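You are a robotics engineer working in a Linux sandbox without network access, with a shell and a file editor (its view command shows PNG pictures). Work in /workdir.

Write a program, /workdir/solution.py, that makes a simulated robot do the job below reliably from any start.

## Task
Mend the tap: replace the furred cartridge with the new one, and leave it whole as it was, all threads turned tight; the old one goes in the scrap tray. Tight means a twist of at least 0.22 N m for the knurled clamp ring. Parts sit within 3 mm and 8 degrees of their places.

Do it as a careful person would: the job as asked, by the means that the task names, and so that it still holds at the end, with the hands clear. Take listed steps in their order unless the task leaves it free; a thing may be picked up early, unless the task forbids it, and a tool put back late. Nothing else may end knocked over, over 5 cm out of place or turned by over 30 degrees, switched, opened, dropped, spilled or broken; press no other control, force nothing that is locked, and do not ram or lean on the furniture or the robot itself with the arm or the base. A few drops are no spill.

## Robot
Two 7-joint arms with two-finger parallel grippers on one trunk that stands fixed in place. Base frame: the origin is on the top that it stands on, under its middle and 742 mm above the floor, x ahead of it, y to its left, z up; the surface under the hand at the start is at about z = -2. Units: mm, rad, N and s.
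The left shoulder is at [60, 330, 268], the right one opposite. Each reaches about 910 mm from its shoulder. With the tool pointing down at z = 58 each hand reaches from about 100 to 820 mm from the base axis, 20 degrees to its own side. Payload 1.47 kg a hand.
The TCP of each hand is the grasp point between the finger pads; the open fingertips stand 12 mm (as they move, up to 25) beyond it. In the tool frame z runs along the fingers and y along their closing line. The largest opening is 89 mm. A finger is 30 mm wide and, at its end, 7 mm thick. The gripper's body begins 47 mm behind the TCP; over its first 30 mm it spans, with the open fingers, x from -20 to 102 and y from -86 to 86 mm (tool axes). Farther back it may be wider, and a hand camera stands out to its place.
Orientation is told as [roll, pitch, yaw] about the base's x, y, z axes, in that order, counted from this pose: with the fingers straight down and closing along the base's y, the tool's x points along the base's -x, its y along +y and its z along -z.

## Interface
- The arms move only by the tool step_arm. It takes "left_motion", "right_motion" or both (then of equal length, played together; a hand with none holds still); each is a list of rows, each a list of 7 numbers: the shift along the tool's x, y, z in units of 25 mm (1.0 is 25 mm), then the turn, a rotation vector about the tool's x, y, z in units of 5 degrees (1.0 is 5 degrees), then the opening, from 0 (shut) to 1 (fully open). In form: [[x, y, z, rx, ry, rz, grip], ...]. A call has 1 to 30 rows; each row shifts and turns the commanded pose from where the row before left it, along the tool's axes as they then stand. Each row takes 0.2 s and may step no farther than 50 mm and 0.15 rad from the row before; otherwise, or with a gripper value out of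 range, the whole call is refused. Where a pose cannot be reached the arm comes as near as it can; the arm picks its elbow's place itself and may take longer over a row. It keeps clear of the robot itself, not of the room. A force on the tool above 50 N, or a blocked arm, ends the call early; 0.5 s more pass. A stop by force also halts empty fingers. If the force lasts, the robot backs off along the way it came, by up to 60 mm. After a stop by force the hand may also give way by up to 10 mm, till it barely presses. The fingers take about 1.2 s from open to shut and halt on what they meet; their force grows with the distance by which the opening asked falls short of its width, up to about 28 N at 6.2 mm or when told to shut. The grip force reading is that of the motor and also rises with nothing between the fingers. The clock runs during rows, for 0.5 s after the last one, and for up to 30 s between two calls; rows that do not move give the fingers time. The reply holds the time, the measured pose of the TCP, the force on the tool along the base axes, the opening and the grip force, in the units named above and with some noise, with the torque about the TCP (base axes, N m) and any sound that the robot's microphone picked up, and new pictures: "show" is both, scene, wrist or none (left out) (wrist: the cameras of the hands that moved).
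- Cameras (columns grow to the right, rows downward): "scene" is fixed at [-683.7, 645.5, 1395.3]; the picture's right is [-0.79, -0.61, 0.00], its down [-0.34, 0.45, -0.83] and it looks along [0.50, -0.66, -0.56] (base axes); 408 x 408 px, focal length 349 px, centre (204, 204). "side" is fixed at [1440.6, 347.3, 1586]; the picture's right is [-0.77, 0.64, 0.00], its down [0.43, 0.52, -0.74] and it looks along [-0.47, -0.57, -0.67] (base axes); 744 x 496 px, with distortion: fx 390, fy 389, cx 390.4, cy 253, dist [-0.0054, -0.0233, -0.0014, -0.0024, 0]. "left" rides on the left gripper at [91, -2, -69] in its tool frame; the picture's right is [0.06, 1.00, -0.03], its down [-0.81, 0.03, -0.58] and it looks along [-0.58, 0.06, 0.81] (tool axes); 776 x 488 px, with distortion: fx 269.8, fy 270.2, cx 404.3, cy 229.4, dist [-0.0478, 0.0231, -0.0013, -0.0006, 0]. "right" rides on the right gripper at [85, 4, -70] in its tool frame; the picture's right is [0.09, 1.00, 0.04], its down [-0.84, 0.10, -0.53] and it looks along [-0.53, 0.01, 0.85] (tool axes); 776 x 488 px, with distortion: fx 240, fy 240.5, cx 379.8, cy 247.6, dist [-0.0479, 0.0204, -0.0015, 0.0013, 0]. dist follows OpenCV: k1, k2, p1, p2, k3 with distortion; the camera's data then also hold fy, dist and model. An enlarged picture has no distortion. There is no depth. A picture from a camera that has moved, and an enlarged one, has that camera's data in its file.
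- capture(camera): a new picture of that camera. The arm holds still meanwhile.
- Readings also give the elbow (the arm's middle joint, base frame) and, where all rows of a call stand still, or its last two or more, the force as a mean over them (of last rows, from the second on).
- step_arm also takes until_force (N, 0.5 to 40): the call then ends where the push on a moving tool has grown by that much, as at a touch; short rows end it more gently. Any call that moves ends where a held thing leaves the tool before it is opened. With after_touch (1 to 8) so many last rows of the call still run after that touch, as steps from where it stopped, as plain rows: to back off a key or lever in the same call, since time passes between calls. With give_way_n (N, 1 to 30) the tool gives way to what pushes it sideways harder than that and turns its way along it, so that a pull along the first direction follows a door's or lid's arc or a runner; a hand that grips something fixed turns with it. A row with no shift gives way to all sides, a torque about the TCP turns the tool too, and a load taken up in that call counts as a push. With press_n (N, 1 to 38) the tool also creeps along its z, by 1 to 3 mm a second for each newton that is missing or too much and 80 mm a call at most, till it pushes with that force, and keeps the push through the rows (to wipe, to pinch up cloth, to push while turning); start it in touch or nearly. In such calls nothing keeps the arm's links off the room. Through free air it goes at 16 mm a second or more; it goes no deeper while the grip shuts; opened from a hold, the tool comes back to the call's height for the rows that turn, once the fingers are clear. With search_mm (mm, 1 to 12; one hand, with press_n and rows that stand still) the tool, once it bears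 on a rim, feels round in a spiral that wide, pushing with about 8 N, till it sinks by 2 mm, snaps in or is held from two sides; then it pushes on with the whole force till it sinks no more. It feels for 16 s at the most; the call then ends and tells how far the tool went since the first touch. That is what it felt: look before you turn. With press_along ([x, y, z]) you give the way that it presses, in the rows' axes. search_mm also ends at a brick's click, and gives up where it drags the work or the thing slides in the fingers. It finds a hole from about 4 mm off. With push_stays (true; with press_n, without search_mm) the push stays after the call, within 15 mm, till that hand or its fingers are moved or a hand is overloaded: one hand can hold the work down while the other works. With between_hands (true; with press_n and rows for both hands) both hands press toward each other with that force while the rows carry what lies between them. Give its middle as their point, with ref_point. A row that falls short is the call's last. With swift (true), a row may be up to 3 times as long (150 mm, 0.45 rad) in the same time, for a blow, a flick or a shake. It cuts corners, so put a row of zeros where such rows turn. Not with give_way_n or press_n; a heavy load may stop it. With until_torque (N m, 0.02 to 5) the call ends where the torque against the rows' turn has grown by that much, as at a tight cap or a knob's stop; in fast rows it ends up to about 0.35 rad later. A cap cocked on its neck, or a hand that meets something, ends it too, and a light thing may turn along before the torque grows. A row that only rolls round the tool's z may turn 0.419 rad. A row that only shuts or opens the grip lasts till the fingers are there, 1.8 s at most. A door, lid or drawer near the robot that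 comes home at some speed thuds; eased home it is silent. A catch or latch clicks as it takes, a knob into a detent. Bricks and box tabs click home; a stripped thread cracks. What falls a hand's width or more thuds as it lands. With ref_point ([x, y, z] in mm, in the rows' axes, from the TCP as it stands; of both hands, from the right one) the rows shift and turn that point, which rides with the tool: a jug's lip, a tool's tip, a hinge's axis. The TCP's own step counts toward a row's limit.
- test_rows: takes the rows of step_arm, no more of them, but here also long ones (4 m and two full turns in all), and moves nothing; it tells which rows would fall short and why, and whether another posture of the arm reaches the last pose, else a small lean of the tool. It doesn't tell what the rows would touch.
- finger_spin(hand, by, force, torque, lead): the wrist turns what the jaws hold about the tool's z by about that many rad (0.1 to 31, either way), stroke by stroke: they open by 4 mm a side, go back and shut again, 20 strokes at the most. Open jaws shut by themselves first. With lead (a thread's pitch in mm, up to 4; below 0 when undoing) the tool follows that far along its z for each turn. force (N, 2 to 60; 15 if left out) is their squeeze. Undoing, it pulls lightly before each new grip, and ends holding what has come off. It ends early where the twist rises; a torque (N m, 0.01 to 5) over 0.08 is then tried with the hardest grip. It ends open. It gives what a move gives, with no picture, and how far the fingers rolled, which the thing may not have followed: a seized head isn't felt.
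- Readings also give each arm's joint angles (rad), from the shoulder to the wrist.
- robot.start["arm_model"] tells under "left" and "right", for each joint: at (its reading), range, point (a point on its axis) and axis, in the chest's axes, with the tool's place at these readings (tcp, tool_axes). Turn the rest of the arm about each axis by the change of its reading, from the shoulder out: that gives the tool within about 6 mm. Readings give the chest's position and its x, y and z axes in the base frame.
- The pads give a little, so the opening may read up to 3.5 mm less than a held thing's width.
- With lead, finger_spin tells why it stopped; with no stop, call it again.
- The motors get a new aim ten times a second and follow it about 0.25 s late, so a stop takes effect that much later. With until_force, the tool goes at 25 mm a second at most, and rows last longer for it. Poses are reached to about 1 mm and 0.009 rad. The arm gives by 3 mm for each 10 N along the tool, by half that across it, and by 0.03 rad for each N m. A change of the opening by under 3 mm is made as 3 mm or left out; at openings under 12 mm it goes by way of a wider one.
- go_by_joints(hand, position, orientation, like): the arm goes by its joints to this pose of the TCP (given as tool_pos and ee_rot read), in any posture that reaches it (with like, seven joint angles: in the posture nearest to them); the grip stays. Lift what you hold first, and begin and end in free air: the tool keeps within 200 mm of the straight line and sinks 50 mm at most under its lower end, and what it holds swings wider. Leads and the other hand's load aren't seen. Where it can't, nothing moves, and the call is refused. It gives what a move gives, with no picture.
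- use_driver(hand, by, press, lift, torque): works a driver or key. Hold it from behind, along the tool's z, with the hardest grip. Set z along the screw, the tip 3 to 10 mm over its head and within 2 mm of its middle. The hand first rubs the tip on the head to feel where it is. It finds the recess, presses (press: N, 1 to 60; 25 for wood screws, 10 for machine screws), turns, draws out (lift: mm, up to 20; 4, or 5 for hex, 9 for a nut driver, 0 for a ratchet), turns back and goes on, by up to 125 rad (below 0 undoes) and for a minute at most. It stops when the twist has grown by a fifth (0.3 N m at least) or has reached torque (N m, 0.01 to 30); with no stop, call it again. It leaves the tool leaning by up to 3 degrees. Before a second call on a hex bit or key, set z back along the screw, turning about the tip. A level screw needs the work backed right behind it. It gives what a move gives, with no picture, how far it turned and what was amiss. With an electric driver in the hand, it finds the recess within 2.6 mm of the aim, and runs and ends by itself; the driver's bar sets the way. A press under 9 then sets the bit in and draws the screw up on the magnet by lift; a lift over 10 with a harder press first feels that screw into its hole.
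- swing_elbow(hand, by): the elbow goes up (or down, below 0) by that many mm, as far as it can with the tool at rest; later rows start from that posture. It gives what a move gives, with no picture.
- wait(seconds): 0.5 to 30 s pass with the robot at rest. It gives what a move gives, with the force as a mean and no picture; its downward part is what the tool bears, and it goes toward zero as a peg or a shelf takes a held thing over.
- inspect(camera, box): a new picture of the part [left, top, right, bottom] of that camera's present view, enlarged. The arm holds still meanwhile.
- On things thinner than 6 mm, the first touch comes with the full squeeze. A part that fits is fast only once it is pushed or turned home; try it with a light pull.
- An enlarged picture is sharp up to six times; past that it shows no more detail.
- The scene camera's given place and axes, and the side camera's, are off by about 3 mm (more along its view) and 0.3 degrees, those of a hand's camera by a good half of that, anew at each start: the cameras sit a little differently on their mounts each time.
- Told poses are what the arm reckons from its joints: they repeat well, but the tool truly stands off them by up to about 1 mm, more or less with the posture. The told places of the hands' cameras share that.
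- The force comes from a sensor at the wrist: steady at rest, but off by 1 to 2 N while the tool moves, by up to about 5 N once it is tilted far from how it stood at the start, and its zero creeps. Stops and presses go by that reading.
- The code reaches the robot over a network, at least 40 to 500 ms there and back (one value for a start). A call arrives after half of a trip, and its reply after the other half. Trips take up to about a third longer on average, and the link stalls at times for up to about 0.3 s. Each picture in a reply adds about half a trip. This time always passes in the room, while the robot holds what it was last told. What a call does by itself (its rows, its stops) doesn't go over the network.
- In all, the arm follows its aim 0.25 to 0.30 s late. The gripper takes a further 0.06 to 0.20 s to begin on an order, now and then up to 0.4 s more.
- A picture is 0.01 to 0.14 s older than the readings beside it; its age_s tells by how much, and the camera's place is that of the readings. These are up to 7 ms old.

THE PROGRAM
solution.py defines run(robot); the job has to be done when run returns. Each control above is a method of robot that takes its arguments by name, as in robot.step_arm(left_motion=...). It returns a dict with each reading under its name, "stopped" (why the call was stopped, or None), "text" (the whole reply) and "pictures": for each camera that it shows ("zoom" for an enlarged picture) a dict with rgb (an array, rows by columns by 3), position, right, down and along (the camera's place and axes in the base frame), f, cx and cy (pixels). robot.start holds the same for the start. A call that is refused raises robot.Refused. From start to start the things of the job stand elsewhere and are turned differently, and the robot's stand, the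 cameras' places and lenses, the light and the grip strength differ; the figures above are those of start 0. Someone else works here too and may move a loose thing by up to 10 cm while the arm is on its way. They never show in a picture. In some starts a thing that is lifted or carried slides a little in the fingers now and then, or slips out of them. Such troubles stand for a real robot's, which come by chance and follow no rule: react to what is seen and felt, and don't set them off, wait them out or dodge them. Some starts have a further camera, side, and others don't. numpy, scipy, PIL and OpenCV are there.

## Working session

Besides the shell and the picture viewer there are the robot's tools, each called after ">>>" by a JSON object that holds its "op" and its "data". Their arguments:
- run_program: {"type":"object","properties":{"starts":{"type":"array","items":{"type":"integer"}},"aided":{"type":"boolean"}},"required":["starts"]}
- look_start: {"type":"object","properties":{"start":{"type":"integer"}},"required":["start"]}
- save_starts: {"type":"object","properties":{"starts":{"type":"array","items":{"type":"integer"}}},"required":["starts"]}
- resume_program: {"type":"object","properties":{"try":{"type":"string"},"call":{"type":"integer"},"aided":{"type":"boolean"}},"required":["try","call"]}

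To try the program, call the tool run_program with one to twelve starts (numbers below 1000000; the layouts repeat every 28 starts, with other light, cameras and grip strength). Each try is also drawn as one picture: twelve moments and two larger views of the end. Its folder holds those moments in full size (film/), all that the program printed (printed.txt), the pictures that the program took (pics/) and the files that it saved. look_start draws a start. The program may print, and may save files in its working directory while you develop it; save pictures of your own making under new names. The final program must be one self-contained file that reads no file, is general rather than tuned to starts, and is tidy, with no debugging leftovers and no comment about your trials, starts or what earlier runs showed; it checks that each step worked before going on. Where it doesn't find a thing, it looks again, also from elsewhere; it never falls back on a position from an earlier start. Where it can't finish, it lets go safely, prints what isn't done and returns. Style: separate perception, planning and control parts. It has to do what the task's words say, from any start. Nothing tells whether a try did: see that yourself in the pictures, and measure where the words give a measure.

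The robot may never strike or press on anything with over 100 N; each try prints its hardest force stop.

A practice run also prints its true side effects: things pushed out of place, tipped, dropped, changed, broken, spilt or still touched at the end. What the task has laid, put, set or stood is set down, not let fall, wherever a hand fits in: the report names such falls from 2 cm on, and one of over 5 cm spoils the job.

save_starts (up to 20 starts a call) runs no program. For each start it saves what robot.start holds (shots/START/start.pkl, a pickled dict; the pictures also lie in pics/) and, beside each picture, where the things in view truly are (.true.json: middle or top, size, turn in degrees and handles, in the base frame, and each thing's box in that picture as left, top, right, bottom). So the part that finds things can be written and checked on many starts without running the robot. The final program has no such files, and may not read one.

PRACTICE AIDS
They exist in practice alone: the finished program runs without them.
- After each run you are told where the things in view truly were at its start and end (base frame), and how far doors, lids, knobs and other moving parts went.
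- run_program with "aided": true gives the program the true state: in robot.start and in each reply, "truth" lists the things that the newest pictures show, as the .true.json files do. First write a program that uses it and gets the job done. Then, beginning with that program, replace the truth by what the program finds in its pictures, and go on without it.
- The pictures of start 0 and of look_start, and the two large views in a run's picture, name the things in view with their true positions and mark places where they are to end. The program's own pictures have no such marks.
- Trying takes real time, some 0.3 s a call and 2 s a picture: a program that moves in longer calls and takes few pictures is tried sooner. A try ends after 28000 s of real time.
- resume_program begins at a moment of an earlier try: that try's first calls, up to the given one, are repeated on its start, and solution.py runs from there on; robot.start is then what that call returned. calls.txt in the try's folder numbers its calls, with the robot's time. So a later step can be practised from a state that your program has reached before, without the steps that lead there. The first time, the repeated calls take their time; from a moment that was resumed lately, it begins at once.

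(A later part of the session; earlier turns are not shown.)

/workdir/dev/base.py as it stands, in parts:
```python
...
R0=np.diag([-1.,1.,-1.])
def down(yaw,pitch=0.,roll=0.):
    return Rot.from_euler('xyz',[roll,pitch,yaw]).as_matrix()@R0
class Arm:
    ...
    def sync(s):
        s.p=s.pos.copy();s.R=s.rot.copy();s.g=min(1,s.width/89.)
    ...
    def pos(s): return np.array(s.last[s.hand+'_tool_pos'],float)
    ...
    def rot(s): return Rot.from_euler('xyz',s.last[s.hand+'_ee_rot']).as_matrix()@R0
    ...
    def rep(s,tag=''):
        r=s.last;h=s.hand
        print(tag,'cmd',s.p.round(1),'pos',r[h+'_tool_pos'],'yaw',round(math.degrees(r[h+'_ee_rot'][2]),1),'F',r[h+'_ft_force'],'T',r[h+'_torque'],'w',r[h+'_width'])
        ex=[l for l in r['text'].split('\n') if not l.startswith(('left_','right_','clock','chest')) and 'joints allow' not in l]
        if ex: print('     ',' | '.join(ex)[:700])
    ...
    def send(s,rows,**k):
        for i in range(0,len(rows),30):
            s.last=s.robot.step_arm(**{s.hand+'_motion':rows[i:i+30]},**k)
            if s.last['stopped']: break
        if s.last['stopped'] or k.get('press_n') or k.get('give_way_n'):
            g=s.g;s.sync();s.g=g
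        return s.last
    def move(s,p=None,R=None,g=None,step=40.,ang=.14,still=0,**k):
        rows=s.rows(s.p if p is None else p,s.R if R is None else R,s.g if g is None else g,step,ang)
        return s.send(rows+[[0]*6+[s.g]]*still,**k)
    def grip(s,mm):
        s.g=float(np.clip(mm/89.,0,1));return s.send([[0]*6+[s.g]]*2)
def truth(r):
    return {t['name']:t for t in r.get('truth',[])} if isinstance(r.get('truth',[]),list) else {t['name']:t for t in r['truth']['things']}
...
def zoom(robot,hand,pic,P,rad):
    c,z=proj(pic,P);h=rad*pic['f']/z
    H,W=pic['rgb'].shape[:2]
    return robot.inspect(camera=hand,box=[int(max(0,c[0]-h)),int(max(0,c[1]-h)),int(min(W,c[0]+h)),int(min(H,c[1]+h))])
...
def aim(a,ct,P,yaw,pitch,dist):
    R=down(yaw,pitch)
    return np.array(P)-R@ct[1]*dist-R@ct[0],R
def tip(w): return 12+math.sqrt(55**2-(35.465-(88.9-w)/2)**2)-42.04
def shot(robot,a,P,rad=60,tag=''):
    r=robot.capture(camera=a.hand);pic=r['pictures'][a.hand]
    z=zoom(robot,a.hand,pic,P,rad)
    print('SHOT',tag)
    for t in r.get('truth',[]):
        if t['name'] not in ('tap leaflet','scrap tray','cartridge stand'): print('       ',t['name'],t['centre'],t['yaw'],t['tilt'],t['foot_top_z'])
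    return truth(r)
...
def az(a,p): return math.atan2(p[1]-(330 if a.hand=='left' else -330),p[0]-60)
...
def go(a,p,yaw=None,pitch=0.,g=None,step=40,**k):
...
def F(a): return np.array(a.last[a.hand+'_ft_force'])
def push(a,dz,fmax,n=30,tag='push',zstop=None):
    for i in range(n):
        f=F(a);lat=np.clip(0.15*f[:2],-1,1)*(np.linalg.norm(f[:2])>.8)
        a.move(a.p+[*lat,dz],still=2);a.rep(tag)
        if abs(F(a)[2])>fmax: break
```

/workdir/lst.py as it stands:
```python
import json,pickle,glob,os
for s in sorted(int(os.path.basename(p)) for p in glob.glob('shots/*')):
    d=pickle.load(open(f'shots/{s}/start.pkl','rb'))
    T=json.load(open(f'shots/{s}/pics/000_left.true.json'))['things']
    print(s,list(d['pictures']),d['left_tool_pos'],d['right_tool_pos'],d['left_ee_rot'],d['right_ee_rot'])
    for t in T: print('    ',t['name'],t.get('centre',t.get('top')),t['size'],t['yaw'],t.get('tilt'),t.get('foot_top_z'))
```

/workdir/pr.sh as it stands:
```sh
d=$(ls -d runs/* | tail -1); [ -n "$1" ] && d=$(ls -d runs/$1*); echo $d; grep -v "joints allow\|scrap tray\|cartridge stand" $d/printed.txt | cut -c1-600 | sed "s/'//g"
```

```bash
cd /workdir; grep -c heard runs/012*/printed.txt; grep heard runs/00[4-9]*/printed.txt runs/01[01]*/printed.txt; cat >> dev/base.py <<'E'
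def roll(a,ang,dz=0,step=.3,**k):
    n=int(math.ceil(abs(ang)/step))
    rows=[[0,0,dz/n/25,0,0,math.degrees(ang/n)/5,a.g]]*n+[[0]*6+[a.g]]*2
    a.R=a.R@Rot.from_rotvec([0,0,ang]).as_matrix();a.p=a.p+[0,0,-dz]
    return a.send(rows,**k)
def fine(a,p,yaw,g=None):
    go(a,p,yaw,g=g);g=a.g;a.sync();a.g=g;a.move(p,down(yaw),still=1)
E
cat > dev/e9.py <<'E'
def run(robot):
    a=Arm(robot,'right');a.g=0
    x,y=267.2,-165.2;yaw=math.radians(-98)
    a.grip(0);fine(a,[x,y,245],yaw);a.move([x,y,225],step=2,until_force=3);a.rep()
    push(a,-2.5,38)
    print({k:v for k,v in a.last.items() if not k.startswith(('left_','right_','chest','text','truth'))})
    a.move(a.pos+[0,0,40]);a.grip(89);T=shot(robot,a,[x,y,195],45,'lever on')
    # pull it again, centred
    fine(a,[x,y,245],yaw);a.move([x,y,206],step=10);a.grip(0);a.rep('grip')
    push(a,1.5,38,14,'pull')
    T=shot(robot,a,[x,y,195],45,'lever off')
E
cat dev/base.py dev/e9.py > solution.py
```

```text
1
runs/004_start0/printed.txt:      right joints allow a turn about the tool's z of: [4.712, -3.665] | heard: pop
runs/004_start0/printed.txt:      right joints allow a turn about the tool's z of: [4.712, -3.491] | heard: pop
```

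>>> {"op": "resume_program", "data": {"try": "012_start0", "call": 311, "aided": true}}

```text
start 0: the program ran to its end; ended at 572 s after 37 calls; force stops 0; side effects: tp lever is still touched; picture: runs/013_start0/film.png
truly, at the start (base frame, mm): mixer tap middle [259.0, -230.0, 80.0], turned -98.0 degrees; new cartridge middle [193.0, 71.0, 43.0], turned 38.0 degrees; tap dome middle [268.0, -163.0, 164.0], turned -98.0 degrees; tap lever middle [263.0, -202.0, 198.0], turned -98.0 degrees; scrap tray top [194.0, 239.0, 2.0], turned -90.0 degrees; tap leaflet middle [626.0, -249.0, 130.0], turned -91.0 degrees
truly, at the end (base frame, mm): mixer tap middle [257.0, -231.0, 80.0], turned -98.0 degrees; new cartridge middle [266.0, -164.0, 163.0], turned -98.0 degrees; knurled clamp ring middle [267.0, -164.0, 160.0], turned -51.0 degrees; tap dome middle [267.0, -164.0, 164.0], turned -98.0 degrees; tap lever middle [261.0, -203.0, 219.0], turned -98.0 degrees; furred cartridge middle [191.0, 241.0, 35.0], turned -98.0 degrees; scrap tray top [194.0, 239.0, 2.0], turned -90.0 degrees; cartridge stand middle [192.0, 73.0, 7.0], turned -91.0 degrees; tap leaflet middle [626.0, -249.0, 130.0], turned -91.0 degrees
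.0] -98.0 0 [129.0, 197.0]
        knurled clamp ring [267.0, -165.0, 160.0] -51.0 0 [153.0, 168.0]
        tap dome [267.0, -165.0, 164.0] -98.0 0 [150.0, 179.0]
        tap lever [261.0, -204.0, 198.0] -98.0 0 [182.0, 215.0]
        furred cartridge [191.0, 241.0, 35.0] -98.0 0 [2.0, 69.0]
grip cmd [ 267.2 -165.2  206. ] pos [266.9, -164.6, 205.8] yaw -97.6 F [-0.6, 0.3, 0.9] T [-0.03, -0.06, 0.0] w 42.0
pull cmd [ 267.2 -165.2  207.5] pos [266.9, -164.6, 205.8] yaw -97.6 F [0.4, 0.4, -2.3] T [0.05, -0.03, 0.01] w 42.0
pull cmd [ 267.2 -165.2  209. ] pos [266.9, -164.6, 205.8] yaw -97.6 F [1.7, 1.7, -6.9] T [0.07, -0.1, 0.0] w 42.0
pull cmd [ 267.5 -164.9  210.5] pos [266.9, -164.6, 205.8] yaw -97.6 F [-2.3, -1.5, -10.7] T [0.03, -0.1, -0.01] w 42.0
pull cmd [ 267.1 -165.2  212. ] pos [266.6, -164.8, 205.9] yaw -97.6 F [1.1, 1.0, -16.4] T [0.08, -0.13, 0.03] w 42.0
pull cmd [ 267.3 -165.   213.5] pos [266.4, -164.8, 206.0] yaw -97.5 F [0.3, -0.2, -17.9] T [0.1, -0.18, 0.05] w 42.0
pull cmd [ 267.3 -165.   215. ] pos [267.5, -163.4, 215.6] yaw -97.6 F [-2.1, -1.7, -1.0] T [-0.09, 0.01, -0.01] w 42.0
      heard: pop
pull cmd [ 267.  -165.3  216.5] pos [267.0, -164.0, 216.4] yaw -97.6 F [0.3, 1.0, -0.2] T [0.05, -0.03, 0.0] w 42.0
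pull cmd [ 267.  -165.1  218. ] pos [266.9, -163.9, 216.9] yaw -97.6 F [-0.1, 0.2, -0.5] T [0.01, -0.02, -0.01] w 42.0
pull cmd [ 267.  -165.1  219.5] pos [266.7, -163.8, 218.6] yaw -97.7 F [-0.2, 0.3, -0.4] T [-0.03, -0.02, -0.02] w 42.0
pull cmd [ 267.  -165.1  221. ] pos [266.9, -164.1, 220.6] yaw -97.7 F [-0.1, 0.2, -0.4] T [-0.02, -0.02, -0.02] w 42.0
pull cmd [ 267.  -165.1  222.5] pos [266.8, -164.2, 221.6] yaw -97.6 F [0.0, 0.4, -0.2] T [-0.04, -0.01, -0.02] w 42.0
pull cmd [ 267.  -165.1  224. ] pos [266.9, -164.1, 223.4] yaw -97.6 F [-0.4, 0.3, -0.4] T [-0.02, -0.06, -0.02] w 42.0
pull cmd [ 267.  -165.1  225.5] pos [267.0, -164.1, 225.1] yaw -97.6 F [-0.4, 0.2, -0.7] T [-0.02, -0.07, -0.02] w 42.0
pull cmd [ 267.  -165.1  227. ] pos [266.9, -164.2, 226.4] yaw -97.6 F [-0.5, 0.3, -0.5] T [-0.04, -0.08, -0.01] w 42.0
SHOT lever off
        mixer tap [257.0, -231.0, 80.0] -98.0 0 [-2.0, 163.0]
        new cartridge [266.0, -164.0, 163.0] -98.0 0 [129.0, 197.0]
        knurled clamp ring [267.0, -164.0, 160.0] -51.0 0 [153.0, 168.0]
        tap dome [267.0, -164.0, 164.0] -98.0 0 [150.0, 179.0]
        tap lever [261.0, -203.0, 219.0] -98.0 0 [202.0, 236.0]
        furred cartridge [191.0, 241.0, 35.0] -98.0 0 [2.0, 69.0]
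```

```bash
cd /workdir; sh pr.sh | head -24 | sed 's/cmd.*pos/pos/'
```

```text
runs/013_start0
 pos [267.4, -165.0, 231.1] yaw -98.1 F [-0.1, -0.1, 0.8] T [-0.01, 0.03, 0.01] w 0.0
      stopped in row 9 (right hand): the force on the tool changed by as much as was asked; the commanded pose now lies on the rows line, as far along as the tool got
push pos [267.4, -165.0, 231.0] yaw -98.1 F [-1.4, -1.3, 4.6] T [-0.06, 0.04, 0.01] w 0.0
push pos [267.6, -164.9, 230.9] yaw -98.1 F [-3.9, -3.5, 11.0] T [-0.12, 0.08, 0.02] w 0.0
push pos [267.5, -165.0, 230.9] yaw -98.1 F [-3.4, -3.0, 14.3] T [-0.19, 0.11, 0.02] w 0.0
push pos [267.4, -165.0, 230.8] yaw -98.1 F [-3.3, -3.1, 19.5] T [-0.26, 0.12, 0.02] w 0.0
push pos [267.5, -165.0, 230.8] yaw -98.1 F [-4.6, -4.7, 23.7] T [-0.28, 0.16, 0.01] w 0.0
push pos [267.3, -165.1, 230.7] yaw -98.1 F [-2.7, -2.5, 27.7] T [-0.4, 0.09, 0.01] w 0.0
push pos [266.8, -165.1, 230.1] yaw -98.1 F [-4.0, -4.6, 30.5] T [-0.4, 0.15, 0.01] w 0.0
      heard: snap
push pos [266.9, -165.1, 230.0] yaw -98.1 F [-6.7, -2.7, 36.0] T [-0.47, 0.26, -0.02] w 0.0
push pos [266.8, -165.1, 230.0] yaw -98.1 F [-4.2, -4.5, 39.2] T [-0.56, 0.19, 0.01] w 0.0
SHOT lever on
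        mixer tap [257.0, -231.0, 80.0] -98.0 0 [-2.0, 163.0]
        new cartridge [266.0, -164.0, 163.0] -98.0 0 [129.0, 197.0]
        knurled clamp ring [267.0, -165.0, 160.0] -51.0 0 [153.0, 168.0]
        tap dome [267.0, -165.0, 164.0] -98.0 0 [150.0, 179.0]
        tap lever [261.0, -204.0, 198.0] -98.0 0 [182.0, 215.0]
        furred cartridge [191.0, 241.0, 35.0] -98.0 0 [2.0, 69.0]
grip pos [266.9, -164.6, 205.8] yaw -97.6 F [-0.6, 0.3, 0.9] T [-0.03, -0.06, 0.0] w 42.0
pull pos [266.9, -164.6, 205.8] yaw -97.6 F [0.4, 0.4, -2.3] T [0.05, -0.03, 0.01] w 42.0
pull pos [266.9, -164.6, 205.8] yaw -97.6 F [1.7, 1.7, -6.9] T [0.07, -0.1, 0.0] w 42.0
pull pos [266.9, -164.6, 205.8] yaw -97.6 F [-2.3, -1.5, -10.7] T [0.03, -0.1, -0.01] w 42.0
```

```bash
cd /workdir; python3 - <<'E'
import pickle,numpy as np
exec(open('dev/base.py').read())
A=[]
for s in range(28):
    d=pickle.load(open(f'shots/{s}/start.pkl','rb'))
    for h in('left','right'):
        p=d['pictures'][h];R=Rot.from_euler('xyz',d[h+'_ee_rot']).as_matrix()@R0
        al=R.T@p['along'];ri=R.T@p['right']
        A.append([*(R.T@(p['position']-d[h+'_tool_pos'])),np.degrees(np.arctan2(-al[0],al[2])),np.degrees(al[1]),np.degrees(ri[0]),p['f'],p['cx'],p['cy'],*p['rgb'].shape[:2],*p['dist'][:2]])
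A=np.array(A);np.set_printoptions(precision=2,suppress=True,linewidth=200);print(A.min(0));print(A.max(0));print(A.mean(0))
E
cat > dev/e10.py <<'E'
def run(robot):
    a=Arm(robot,'right');l=Arm(robot,'left')
    go(l,[253,560,420],math.radians(230));l.rep();print(l.last['left_joint angles'],list(l.last))
    go(a,[330,-200,400],math.radians(205));a.rep();print(a.last['right_joint angles'])
    first=True
    def test(pts):
        nonlocal first
        p,R=a.p.copy(),a.R.copy();rows=[]
        for q,yaw in pts: rows+=a.rows(q,down(yaw),1,1000,1.0)
        a.p,a.R=p,R
        r=robot.test_rows(right_motion=rows)
        if first: print(r);first=False
        return r['text'].replace('\n',' | ')[:150]
    for r in (130,150,170,190,210,640,670,700):
        for z in (30,75,180):
            azm=0.6 if r<300 else 1.1
            q=np.array([60+r*math.cos(azm),-330+r*math.sin(azm),z]);y=azm+math.pi
            print(r,z,test([([*q[:2],270],y),(q,y),(q,y+1),(q,y-1),(q,y+1.57),(q,y),(q,y-1.57)]))
    for q in ((35,149,65),(127,13,70),(129,-27,70),(95,-154,175),(166,-46,175),(125,170,65),(95,154,175),(152,235,70)):
        y=az(a,q)+math.pi
        print(q,test([([*q[:2],270],y),(q,y),(q,y+1),(q,y-1),(q,y+1.57),(q,y),(q,y-1.57)]))
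E
cat dev/base.py dev/e10.py > solution.py
```

```text
[ 82.57  -6.1  -70.4   26.08  -3.52  -6.13 238.5  364.7  229.4  488.   776.    -0.11  -0.  ]
[ 93.1    5.8  -63.7   36.15   4.     6.22 366.5  411.3  258.6  488.   776.    -0.04   0.05]
[ 87.57  -1.11 -66.91  30.98   0.1   -0.66 286.22 388.55 246.71 488.   776.    -0.08   0.02]
```

>>> {"op": "run_program", "data": {"starts": [1], "aided": true}}

```text
start 1: the program ran to its end; ended at 22 s after 35 calls; force stops 0; side effects: none; picture: runs/014_start1/film.png
truly, at the start (base frame, mm): mixer tap middle [322.0, -257.0, 86.0], turned -84.0 degrees; new cartridge middle [197.0, 98.0, 45.0], turned -15.0 degrees; tap dome middle [314.0, -184.0, 178.0], turned -84.0 degrees; tap lever middle [319.0, -227.0, 216.0], turned -84.0 degrees; scrap tray top [211.0, 266.0, -1.0], turned -107.0 degrees
truly, at the end (base frame, mm): mixer tap middle [322.0, -257.0, 86.0], turned -84.0 degrees; new cartridge middle [197.0, 98.0, 45.0], turned -15.0 degrees; tap dome middle [314.0, -184.0, 178.0], turned -84.0 degrees; tap lever middle [319.0, -227.0, 216.0], turned -84.0 degrees; scrap tray top [211.0, 266.0, -1.0], turned -107.0 degrees; tap leaflet middle [619.0, -226.0, 128.0], turned -96.0 degrees
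rad; no clea
130 180 right hand would fall short: row 8, 9, 12 (row 8: the arm would meet the robot's body; short by 0.0 mm and 0.454 rad; no clear posture reaches the las
150 30 right hand would fall short: row 2, 3, 4, 5, 6, 7, 8, 9, 10, 11, 12 (row 2: joint 2, 4 at its end (1 is at the shoulder); short by 55.0 mm and 0.0 rad
150 75 right hand would fall short: row 2, 3, 4, 5, 6, 7, 8, 9, 10, 11, 12 (row 2: joint 2, 4 at its end (1 is at the shoulder); short by 10.0 mm and 0.0 rad
150 180 right hand would fall short: row 8, 12 (row 8: the arm would meet the robot's body; short by 0.0 mm and 0.122 rad; another posture of the arm reaches 
170 30 right hand would fall short: row 2, 3, 4, 5, 6, 7, 8, 9, 10, 11, 12 (row 2: joint 2, 4 at its end (1 is at the shoulder); short by 13.0 mm and 0.0 rad
170 75 every row is in reach
170 180 every row is in reach
190 30 every row is in reach
190 75 every row is in reach
190 180 every row is in reach
210 30 every row is in reach
210 75 every row is in reach
210 180 every row is in reach
640 30 every row is in reach
640 75 every row is in reach
640 180 every row is in reach
670 30 every row is in reach
670 75 every row is in reach
670 180 every row is in reach
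700 30 right hand would fall short: row 1, 2 (row 1: the arm is stretched; short by 31.0 mm and 0.035 rad; another posture of the arm reaches the last pose)
700 75 right hand would fall short: row 1, 2 (row 1: the arm is stretched; short by 31.0 mm and 0.035 rad; another posture of the arm reaches the last pose)
700 180 right hand would fall short: row 1, 2 (row 1: the arm is stretched; short by 31.0 mm and 0.035 rad; another posture of the arm reaches the last pose)
(35, 149, 65) right hand would fall short: row 2, 3, 4, 5, 6, 7, 8, 9, 10, 11, 12, 13, 14 (row 2: the arm would meet the other arm; short by 76.0 mm and 0.192 rad; 
(127, 13, 70) every row is in reach
(129, -27, 70) every row is in reach
(95, -154, 175) every row is in reach
(166, -46, 175) every row is in reach
(125, 170, 65) right hand would fall short: row 2, 3, 4, 5, 6, 7, 8, 9, 10, 11, 12, 13, 14 (row 2: the arm would meet the other arm; short by 18.0 mm and 0.035 rad; 
(95, 154, 175) right hand would fall short: row 2, 3, 4, 5, 6, 7, 8, 9, 10, 11, 12, 13, 14 (row 2: the arm would meet the other arm; short by 35.0 mm and 0.087 rad; 
(152, 235, 70) right hand would fall short: row 1, 2, 3, 4, 5, 6, 7, 8, 9, 10, 11, 12 (row 1: the arm would meet the other arm; short by 72.0 mm and 0.157 rad; no cl
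```

```bash
cd /workdir; head -17 runs/014*/printed.txt | cut -c1-520
```

```text
 cmd [253. 560. 420.] pos [253.5, 560.6, 420.1] yaw -130.2 F [0.1, 0.1, -0.1] T [0.0, 0.01, 0.0] w 88.8
[-0.466, -0.56, -0.257, 1.974, -0.138, 1.716, 0.166] ['stopped', 'text', 'clock', 'left_tool_pos', 'left_ee_rot', 'left_ft_force', 'left_torque', 'left_width', 'left_gripper_force', 'left_joint angles', 'left_elbow', 'right_tool_pos', 'right_ee_rot', 'right_ft_force', 'right_torque', 'right_width', 'right_gripper_force', 'right_joint angles', 'right_elbow', "left joints allow a turn about the tool's z of", 'chest position', 'chest axes', 'truth', 'pictures']
 cmd [ 330. -200.  400.] pos [329.8, -200.5, 399.9] yaw -155.3 F [0.1, 0.2, 0.4] T [-0.03, 0.01, 0.0] w 88.8
[0.314, -0.567, 0.086, 2.059, 0.049, 1.649, -0.042]
{'stopped': None, 'text': 'right hand would fall short: row 2, 3, 4, 5, 6, 7, 8, 9, 10, 11, 12 (row 2: joint 2, 4 at its end (1 is at the shoulder); short by 80.0 mm and 0.0 rad; no clear posture reaches the last pose from here)', 'right hand would fall short': 'row 2, 3, 4, 5, 6, 7, 8, 9, 10, 11, 12 (row 2: joint 2, 4 at its end (1 is at the shoulder); short by 80.0 mm and 0.0 rad; no clear posture reaches the last pose from here)', 'truth': [{'name': 'mixer tap', 'centre': [322.0, -257.0, 86.0], 'size': [274.0, 1
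130 30 right hand would fall short: row 2, 3, 4, 5, 6, 7, 8, 9, 10, 11, 12 (row 2: joint 2, 4 at its end (1 is at the shoulder); short by 80.0 mm and 0.0 rad
130 75 right hand would fall short: row 2, 3, 4, 5, 6, 7, 8, 9, 10, 11, 12 (row 2: the arm would meet the robot's body; short by 64.0 mm and 0.0 rad; no clea
130 180 right hand would fall short: row 8, 9, 12 (row 8: the arm would meet the robot's body; short by 0.0 mm and 0.454 rad; no clear posture reaches the las
150 30 right hand would fall short: row 2, 3, 4, 5, 6, 7, 8, 9, 10, 11, 12 (row 2: joint 2, 4 at its end (1 is at the shoulder); short by 55.0 mm and 0.0 rad
150 75 right hand would fall short: row 2, 3, 4, 5, 6, 7, 8, 9, 10, 11, 12 (row 2: joint 2, 4 at its end (1 is at the shoulder); short by 10.0 mm and 0.0 rad
150 180 right hand would fall short: row 8, 12 (row 8: the arm would meet the robot's body; short by 0.0 mm and 0.122 rad; another posture of the arm reaches 
170 30 right hand would fall short: row 2, 3, 4, 5, 6, 7, 8, 9, 10, 11, 12 (row 2: joint 2, 4 at its end (1 is at the shoulder); short by 13.0 mm and 0.0 rad
170 75 every row is in reach
170 180 every row is in reach
190 30 every row is in reach
190 75 every row is in reach
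190 180 every row is in reach
```

>>> {"op": "save_starts", "data": {"starts": [28,29,56,57]}}

```text
shots/28: start.pkl, pics/000_scene.true.json, pics/000_right.true.json, pics/000_left.true.json, pics/000_side.true.json
shots/29: start.pkl, pics/000_scene.true.json, pics/000_right.true.json, pics/000_left.true.json, pics/000_side.true.json
shots/56: start.pkl, pics/000_scene.true.json, pics/000_right.true.json, pics/000_left.true.json, pics/000_side.true.json
shots/57: start.pkl, pics/000_scene.true.json, pics/000_right.true.json, pics/000_left.true.json, pics/000_side.true.json
```

```bash
cd /workdir; python3 lst.py | tail -28 | cut -c1-130; python3 - <<'E'
import json,numpy as np
A=[]
for s in range(28):
    T={}
    for t in json.load(open(f'shots/{s}/pics/000_left.true.json'))['things']: T.setdefault(t['name'],t)
    k=T['mixer tap']['size'][0]/250;z=T['mixer tap']['foot_top_z'][0]
    row=[k]
    for n in('mixer tap','tap dome','tap lever','new cartridge'):
        row+=[(v-z)/k for v in T[n]['foot_top_z']]+[v/k for v in T[n]['size']]
    row+=[np.hypot(*(np.array(T[n]['centre'])-T['tap dome']['centre'])[:2])/k for n in('mixer tap','tap lever')]+[T['scrap tray']['top'][2]-z]
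    A.append(row)
A=np.array(A);np.set_printoptions(precision=2,suppress=True,linewidth=200);print(A.mean(0));print(A.std(0))
E
```

```text
     scrap tray [233.0, -338.0, -4.0] [112.0, 93.0] 78.0 None None
     cartridge stand [193.0, -197.0, 1.0] [84.0, 84.0, 19.0] 79.0 0 [-8.0, 10.0]
28 ['scene', 'right', 'left', 'side'] [320.1, 8.8, 468.2] [327.1, -330.5, 357.3] [0.0, 0.0, 0.0] [-0.002, -0.002, -0.002]
     mixer tap [259.0, -230.0, 80.0] [250.0, 163.0, 165.0] -98.0 0 [-2.0, 163.0]
     new cartridge [193.0, 71.0, 43.0] [33.0, 36.0, 67.0] 38.0 0 [9.0, 77.0]
     tap dome [268.0, -163.0, 164.0] [54.0, 54.0, 29.0] -98.0 0 [150.0, 179.0]
     tap lever [263.0, -202.0, 198.0] [121.0, 42.0, 34.0] -98.0 0 [182.0, 215.0]
     scrap tray [194.0, 239.0, 2.0] [123.0, 94.0] -90.0 None None
     tap leaflet [626.0, -249.0, 130.0] [420.0, 193.0, 265.0] -91.0 0 [-2.0, 263.0]
29 ['scene', 'right', 'left', 'side'] [320.8, 1.5, 446.3] [282.1, -271.7, 488.6] [0.0, 0.0, 0.0] [0.0, 0.0, -0.002]
     mixer tap [322.0, -257.0, 86.0] [274.0, 179.0, 182.0] -84.0 0 [-4.0, 177.0]
     new cartridge [197.0, 98.0, 45.0] [37.0, 40.0, 74.0] -15.0 0 [8.0, 82.0]
     tap dome [314.0, -184.0, 178.0] [59.0, 59.0, 32.0] -84.0 0 [163.0, 194.0]
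     tap lever [319.0, -227.0, 216.0] [133.0, 46.0, 37.0] -84.0 0 [197.0, 235.0]
     scrap tray [211.0, 266.0, -1.0] [128.0, 99.0] -107.0 None None
56 ['scene', 'right', 'left', 'side'] [390.0, -25.6, 400.4] [327.2, -330.0, 356.8] [0.0, -0.002, -0.002] [0.0, 0.0, 0.0]
     mixer tap [259.0, -230.0, 80.0] [250.0, 163.0, 165.0] -98.0 0 [-2.0, 163.0]
     new cartridge [193.0, 71.0, 43.0] [33.0, 36.0, 67.0] 38.0 0 [9.0, 77.0]
     tap dome [268.0, -163.0, 164.0] [54.0, 54.0, 29.0] -98.0 0 [150.0, 179.0]
     tap lever [263.0, -202.0, 198.0] [121.0, 42.0, 34.0] -98.0 0 [182.0, 215.0]
     scrap tray [194.0, 239.0, 2.0] [123.0, 94.0] -90.0 None None
     tap leaflet [626.0, -249.0, 130.0] [420.0, 193.0, 265.0] -91.0 0 [-2.0, 263.0]
57 ['scene', 'right', 'left', 'side'] [319.4, -8.4, 451.3] [268.0, -285.6, 448.3] [0.002, 0.0, -0.002] [0.002, -0.002, 0.0]
     mixer tap [322.0, -257.0, 86.0] [274.0, 179.0, 182.0] -84.0 0 [-4.0, 177.0]
     new cartridge [197.0, 98.0, 45.0] [37.0, 40.0, 74.0] -15.0 0 [8.0, 82.0]
     tap dome [314.0, -184.0, 178.0] [59.0, 59.0, 32.0] -84.0 0 [163.0, 194.0]
     tap lever [319.0, -227.0, 216.0] [133.0, 46.0, 37.0] -84.0 0 [197.0, 235.0]
     scrap tray [211.0, 266.0, -1.0] [128.0, 99.0] -107.0 None None
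[  1.02   0.   165.27 250.   163.49 165.48 151.99 181.    53.83  53.83  28.91 183.86 217.8  120.91  42.23  33.84  11.32  78.68  33.52  36.21  67.33  67.13  39.23   3.93]
[0.04 0.   0.33 0.   0.33 0.36 0.36 0.37 0.25 0.25 0.24 0.42 0.48 0.33 0.28 0.25 0.34 0.32 0.33 0.31 0.32 0.41 0.37 0.37]
```

```bash
cd /workdir; mkdir -p src; cat > src/p0_model.py <<'E'
"""Mends the mixer tap: lever, dome and ring off, cartridges changed, and all put back.

The file has five parts: the shapes of the things, perception, planning, control and the job.
Lengths are in mm, angles in rad, forces in N and torques in N m.
"""
import math
from dataclasses import dataclass

import cv2
import numpy as np
from scipy import ndimage
from scipy.spatial.transform import Rotation

# ======================================================================================
# Geometry and the shapes of the things
# ======================================================================================

UP = np.array([0.0, 0.0, 1.0])
TOOL_DOWN = np.diag([-1.0, 1.0, -1.0])
SHOULDER = {"left": np.array([60.0, 330.0]), "right": np.array([60.0, -330.0])}


def wrap(angle):
    return (angle + math.pi) % (2 * math.pi) - math.pi


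def unit(v):
    return v / np.maximum(np.linalg.norm(v, axis=-1, keepdims=True), 1e-9)


def heading(angle):
    return np.array([math.cos(angle), math.sin(angle), 0.0])


def at_height(p, z):
    return np.array([p[0], p[1], z], float)


def apart(p, q):
    """Level distance between two points."""
    return math.hypot(p[0] - q[0], p[1] - q[1])


def turn(vector):
    return Rotation.from_rotvec(vector).as_matrix()


def tool_axes(yaw, pitch=0.0, roll=0.0):
    return Rotation.from_euler("xyz", [roll, pitch, yaw]).as_matrix() @ TOOL_DOWN


def fingertip(width):
    """How far the fingertips stand beyond the TCP; they swing on 55 mm links."""
    return math.sqrt(55.0 ** 2 - (width / 2 - 9.0) ** 2) - 30.0


@dataclass
class Pose:
    p: np.ndarray
    R: np.ndarray

    @staticmethod
    def upright(p, yaw=0.0):
        return Pose(np.array(p, float), turn(yaw * UP))

    def __matmul__(self, other):
        return Pose(self.p + self.R @ other.p, self.R @ other.R)

    def inverse(self):
        return Pose(-self.R.T @ self.p, self.R.T)

    def apply(self, points):
        return np.asarray(points, float) @ self.R.T + self.p

    @property
    def yaw(self):
        return math.atan2(self.R[1, 0] - self.R[0, 1], self.R[0, 0] + self.R[1, 1])

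    @property
    def tilt(self):
        return math.acos(np.clip(self.R[2, 2], -1, 1))

E
cat > dev/log.py <<'E'

class Spy:
    """Development only: logs calls, keeps camera data and truth."""
    def __init__(s,robot):
        import pickle
        s.r=robot;s.start=robot.start;s.Refused=robot.Refused;s.n=0;s.meta=[];s.tag='';s.read=dict(robot.start);s.truth={};s.f=open('log.txt','w')
        s.take(robot.start)
    def take(s,r):
        s.seen={}
        for t in r.get('truth',[]) or []:
            s.seen[t['name']+(' top' if 'top' in t else '')]=t
        s.truth.update(s.seen)
    def note(s,*a):
        print('#',*a,file=s.f,flush=True)
    def __getattr__(s,name):
        def call(**k):
            import pickle
            r=getattr(s.r,name)(**k);s.n+=1
            if name=='inspect':
                s.take(r);h=k['camera'];p=r['pictures']['zoom']
                s.meta.append(dict(n=s.n,tag=s.tag,hand=h,pos=s.read.get(h+'_tool_pos'),rot=s.read.get(h+'_ee_rot'),width=s.read.get(h+'_width'),truth=s.seen,cam={a:b for a,b in p.items() if a!='rgb'}))
                pickle.dump(s.meta,open('meta.pkl','wb'))
                print(s.n,'PIC',len(s.meta)-1,h,s.tag,file=s.f,flush=True)
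            elif name=='test_rows':
                print(s.n,'test',r['text'][:160],file=s.f,flush=True)
            elif 'clock' in r:
                s.read.update(r)
                h=k.get('hand') or ('left' if 'left_motion' in k else 'right')
                o={a:b for a,b in k.items() if not a.endswith('motion') and a!='hand'}
                ex=[l for l in r['text'].split('\n') if not l.startswith(('left_','right_','clock','chest')) and 'joints allow' not in l]
                e=np.degrees(r[h+'_ee_rot']).round(1).tolist()
                print(s.n,r['clock'],h[0],name if name!='step_arm' else len(k[h+'_motion']),r[h+'_tool_pos'],e,'F',r[h+'_ft_force'],'T',r[h+'_torque'],'w',r[h+'_width'],r[h+'_gripper_force'],o or '',' | '.join(ex)[:300],file=s.f,flush=True)
            return r
        return call
E
cat > dev/stat1.py <<'E'

# quick aided pipeline, to learn forces and troubles
class Lost(Exception): pass
def run(robot):
    robot=Spy(robot)
    try: main(robot)
    except Lost as e: print('LOST',e)
def main(robot):
    T=robot.truth;s=T['mixer tap']['size'][0]/250;z0=T['mixer tap']['foot_top_z'][0]
    D=np.array(T['tap dome']['centre']);C=T['new cartridge']['centre'];Y=T['scrap tray top']['top']
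    def cost(h): 
        sh=np.array([60,330 if h=='left' else -330]);rs=[np.linalg.norm(np.array(q[:2])-sh) for q in (D,C,Y)]
        return sum(max(0,200-r)*3+max(0,r-620) for r in rs)+.01*rs[0]
    h=min(('left','right'),key=cost);sg=1 if h=='left' else -1
    a=Arm(robot,h);o=Arm(robot,'left' if h=='right' else 'right')
    go(o,[330,-sg*690,420],-sg*0.93+math.pi);a.last=o.last
    pic0=robot.start['pictures'][h];R=a.rot
    cam={k:R.T@pic0[k] for k in('right','down','along')};cp=R.T@(pic0['position']-a.pos)
    def look(P,rad,tag):
        robot.tag=tag;pic=dict(pic0,position=a.pos+a.rot@cp,**{k:a.rot@v for k,v in cam.items()});zoom(robot,h,pic,P,rad)
    N=dict(lever='tap lever',dome='tap dome',ring='knurled clamp ring',old='furred cartridge',new='new cartridge')
    W=dict(lever=42.1,dome=53.7,ring=46.5,old=22.8,new=22.8);G=dict(lever=3,dome=3,ring=1.5,old=36.5,new=36.5)
    seat=dict(lever=183.9,dome=152,ring=155,old=131.3,new=131.3)
    def where(n):
        t=T[N[n]];y=math.radians(t['yaw']);c=np.array(t['centre'],float);c[2]=t['foot_top_z'][0]
        if n=='lever': c-=39.3*s*np.array([math.cos(y),math.sin(y),0])
        if n in('old','new'): c-=1.35*s*np.array([-math.sin(y),math.cos(y),0])
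        return c,y
    safe=z0+218*s+70
    def Z(p,z): return np.array([p[0],p[1],z])
    def off(n): return G[n]*s+tip(W[n]*s)
    def out(p): return az(a,p)+math.pi
    def check(n,tag):
        if abs(a.width-W[n]*s)>2.5:
            print('lost',n,tag,a.pos,a.width,a.last['stopped'])
            a.last=robot.wait(seconds=2);a.sync();p=a.pos
            go(a,Z(p,safe+60),g=1);look(Z(p,0),300,'lost '+n);print(robot.seen.get(N[n]))
            c=np.array(T[N[n]]['centre']);go(a,Z(c,safe),out(c));look(c,90,'lost '+n)
            raise Lost(n)
    def mv(n,p,yaw=None,**k):
        for i in range(3):
            go(a,p,yaw,**k)
            if n: check(n,'move')
            if not a.last['stopped'] or k.get('until_force'): return
            print('stopped',n,a.last['stopped'][:200])
        raise Lost('blocked')
    def fin(n,p,yaw,**k):
        mv(n,p,yaw,**k);g=a.g;a.sync();a.g=g;a.move(p,down(yaw),still=1)
    def step(dz):
        f=F(a)-f0;lat=np.clip(0.13*f[:2],-1,1)*(np.linalg.norm(f[:2])>.8)
        a.move(a.p+[*lat,dz],still=2);return (F(a)-f0)[2]
    def inhand(n,tag):
        look(a.pos-[0,0,15],50,'held '+n);c,y=where(n)
        print('  in hand',n,tag,(a.rot.T@(c-a.pos)-[0,0,off(n)]).round(1),'tilt',T[N[n]]['tilt'])
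    def take(n,yaw=None):
        nonlocal f0
        c,y=where(n)
        if yaw is None: yaw=out(c)
        mv(None,Z(a.pos,max(safe,a.pos[2])));mv(None,Z(c,safe),yaw,g=min(1,(W[n]*s+22)/89));look(c,130,'far '+n)
        for i in range(6):
            fin(None,c+[0,0,off(n)+50],yaw);look(c+[0,0,G[n]+10],60,'near '+n);c2,y2=where(n);d=np.linalg.norm(c2-c);c=c2;yaw+=wrap(y2-y);y=y2
            if d<2: break
            print('moved',n,round(d))
        f0=F(a);mv(None,c+[0,0,off(n)],yaw,step=10,until_force=8);a.grip(0);check(n,'grip');return yaw,y
    def park(n,p,yaw,z):
        mv(n,Z(a.pos,safe),step=25);inhand(n,'lifted');mv(n,Z(p,safe),yaw);mv(n,Z(p,z+off(n)+30));inhand(n,'low')
        mv(n,Z(p,z+off(n)-8),step=2.5,until_force=4);a.grip(W[n]*s+20);mv(None,a.pos+[0,0,50],step=20);look(Z(p,z+15),60,'near '+n)
    f0=F(a);ty=math.radians(T['tap dome']['yaw'])
    u=1 if C[1]>D[1] else -1
    spots=[]
    for y in np.arange(D[1]+u*110,D[1]+u*500,u*20.):
        for x in (430,340):
            p=np.array([x,y,0]);sh=np.array([60,sg*330])
            if all(np.linalg.norm(p[:2]-np.array(q[:2]))>r for q,r in [(D,170),(C,115),(Y,140),(T['mixer tap']['centre'],190)]+[(q,115) for q in spots]) and 200<np.linalg.norm(p[:2]-sh)<665: spots.append(p)
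    print(h,'s',s,'spots',[q[:2].tolist() for q in spots[:3]])
    spot=dict(dome=spots[0],ring=spots[1],lever=spots[2])
    # calibration views
    L=where('lever')[0]+[0,0,24*s];mv(None,Z(L,safe+60),out(L))
    for rel,pit in((-1.5,0),(-1.5,.5),(0,.5),(0,-.2),(1.5,0),(1.5,.5)):
        p,R=aim(a,(cp,cam['along']),L,out(L)+rel,pit,190);p[2]=max(p[2],L[2]+65);go(a,p,out(L)+rel,pit)
        if a.last['stopped']: print('calib',rel,pit,a.last['stopped'][:150])
        look(L,55,'calib')
    mv(None,Z(L,safe),out(L))
    yl=ty if abs(wrap(ty-out(D)))<1.57 else ty+math.pi;flip=yl-ty
    def pull(n):
        z=a.pos[2];fm=0
        for i in range(22):
            f=step(1.5 if n!='old' else 3);fm=min(fm,f);check(n,'pull')
            if a.pos[2]>z+8 and f>-2.5: break
        print('pull',n,round(fm,1),'grip',a.last[h+'_gripper_force'])
    take('lever',yl);pull('lever');park('lever',spot['lever'],u*math.pi/2+(0 if flip==0 else math.pi) if abs(wrap(u*math.pi/2+flip-out(spot['lever'])))<2.7 else u*math.pi/2+flip+u*.6,z0)
    take('dome');pull('dome');park('dome',spot['dome'],out(spot['dome']),z0)
    c=where('ring')[0];y0=out(c);take('ring',y0)
    for i in range(2): step(0)
    cen=a.pos;tot=0
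    for k in range(12):
        a.grip(W['ring']*s+10);a.sync();fin(None,cen,y0-1.3,g=(W['ring']*s+10)/89);a.grip(0);step(0);step(0);cen=a.pos
        if k==0:
            tq=[]
            for i in range(8): roll(a,-.02);tq.append(a.last[h+'_torque'][2])
            print('break',tq)
        roll(a,-2.6,-1.1,step=.2,give_way_n=3);tot+=2.6;check('ring','turn');cen[2]=a.pos[2]
        f=step(2)
        if f>-2.5:
            f=step(2)
            if f>-2.5: break
            step(-2)
        step(-2)
    print('ring off after',round(tot,1),'rise',round(cen[2]-c[2]-off('ring'),1));step(3);step(3)
    park('ring',spot['ring'],out(spot['ring']),z0)
    take('old');pull('old');park('old',Y,out(Y),z0+4)
    c,cy=where('new')
    best=min(np.arange(0,6.28,.1),key=lambda y:wrap(y-out(c))**2*2+wrap(y+ty-cy-out(D))**2)
    mv(None,Z(a.pos,safe));mv(None,Z(c,safe),out(c),g=1)
    p,R=aim(a,(cp,cam['along']),c+[0,0,50],out(c),.5,220);go(a,p,out(c),.5);look(c+[0,0,45],50,'top new');go(a,Z(p,safe),out(c))
    def axis():
        t=T['mixer tap'];y=math.radians(t['yaw']);return np.array(t['centre'])-67.1*s*np.array([math.cos(y),math.sin(y),0]),y
    def bring(n,yaw,gap):
        nonlocal f0
        mv(n,a.pos+[0,0,25],step=8);mv(n,Z(a.pos,safe));inhand(n,'lifted');A,_=axis();mv(n,Z(A,safe),yaw);look(Z(A,z0+170*s),45,'tap before '+n)
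        A=cen if n=='new' else where('new')[0]
        zs=z0+seat[n]*s+off(n);fin(n,Z(A,zs+gap*s+8),yaw);inhand(n,'over tap');f0=F(a);return zs
    def pushin(n,fmax,zmin):
        for i in range(30):
            f=step(-2.5)
            if 'snap' in a.last['text']: print('snap',n,round(f,1),'before',round(fp,1) if i else 0);return True
            fp=f
            if f>fmax or a.pos[2]<zmin: print('push',n,round(f,1),'left',round(a.pos[2]-zmin,1));return False
    def release(n):
        a.move(a.pos,still=1);a.grip(W[n]*s+20);mv(None,a.pos+[0,0,55],step=20);look(Z(a.pos,z0+175*s),55,'near '+n);c,y=where(n)
        print('  fitted',n,round(c[2]-z0-seat[n]*s,1),T[N[n]]['tilt'])
    def press(n,w,top):
        nonlocal f0
        p=a.pos;a.grip(w);f0=F(a);mv(None,Z(p,z0+top*s+tip(w)-3),step=4,until_force=4);pushin(n,42,0);a.move(a.pos+[0,0,50]);a.grip(89);look(Z(a.pos,z0+185*s),55,'near '+n)
        print('  pressed',n,round(where(n)[0][2]-z0-seat[n]*s,1))
    yaw,cy=take('new',best);zs=bring('new',yaw+axis()[1]-cy,34);mv('new',Z(a.pos,zs),step=3,until_force=4);pushin('new',27,zs-1.5);release('new')
    take('ring');zs=bring('ring',y0+1.3,44);mv('ring',Z(a.pos,zs),step=3,until_force=4);print('ring rests',round(a.pos[2]-zs,1));cen=a.pos
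    for k in range(14):
        roll(a,2.6,step=.15,until_torque=.15,press_n=4,give_way_n=3);check('ring','screw')
        if a.last['stopped']: break
        cen=(cen+a.pos)/2;cen[2]=a.pos[2];a.grip(W['ring']*s+10);a.sync();fin(None,cen,y0+1.3,g=(W['ring']*s+10)/89);a.grip(0);cen=a.pos
    tq=[]
    for i in range(15):
        roll(a,.02);tq.append(a.last[h+'_torque'][2])
        if tq[-1]>.36: break
    print('strokes',k,tq);release('ring')
    take('dome');zs=bring('dome',y0,47);mv('dome',Z(a.pos,zs),step=3,until_force=4);ok=pushin('dome',12,zs-2);release('dome');press('dome',27*s,181)
    c,y=where('lever');yaw=y if abs(wrap(y-out(c)))+abs(wrap(ty-out(D)))<3.14 else y+math.pi
    yaw,y=take('lever',yaw);zs=bring('lever',yaw-y+where('new')[1],15);mv('lever',Z(a.pos,zs),step=3,until_force=4);ok=pushin('lever',12,zs-2);release('lever');press('lever',0,208)
    print('DONE')
E
cat dev/base.py dev/log.py dev/stat1.py > solution.py
```

```text
(no output)
```

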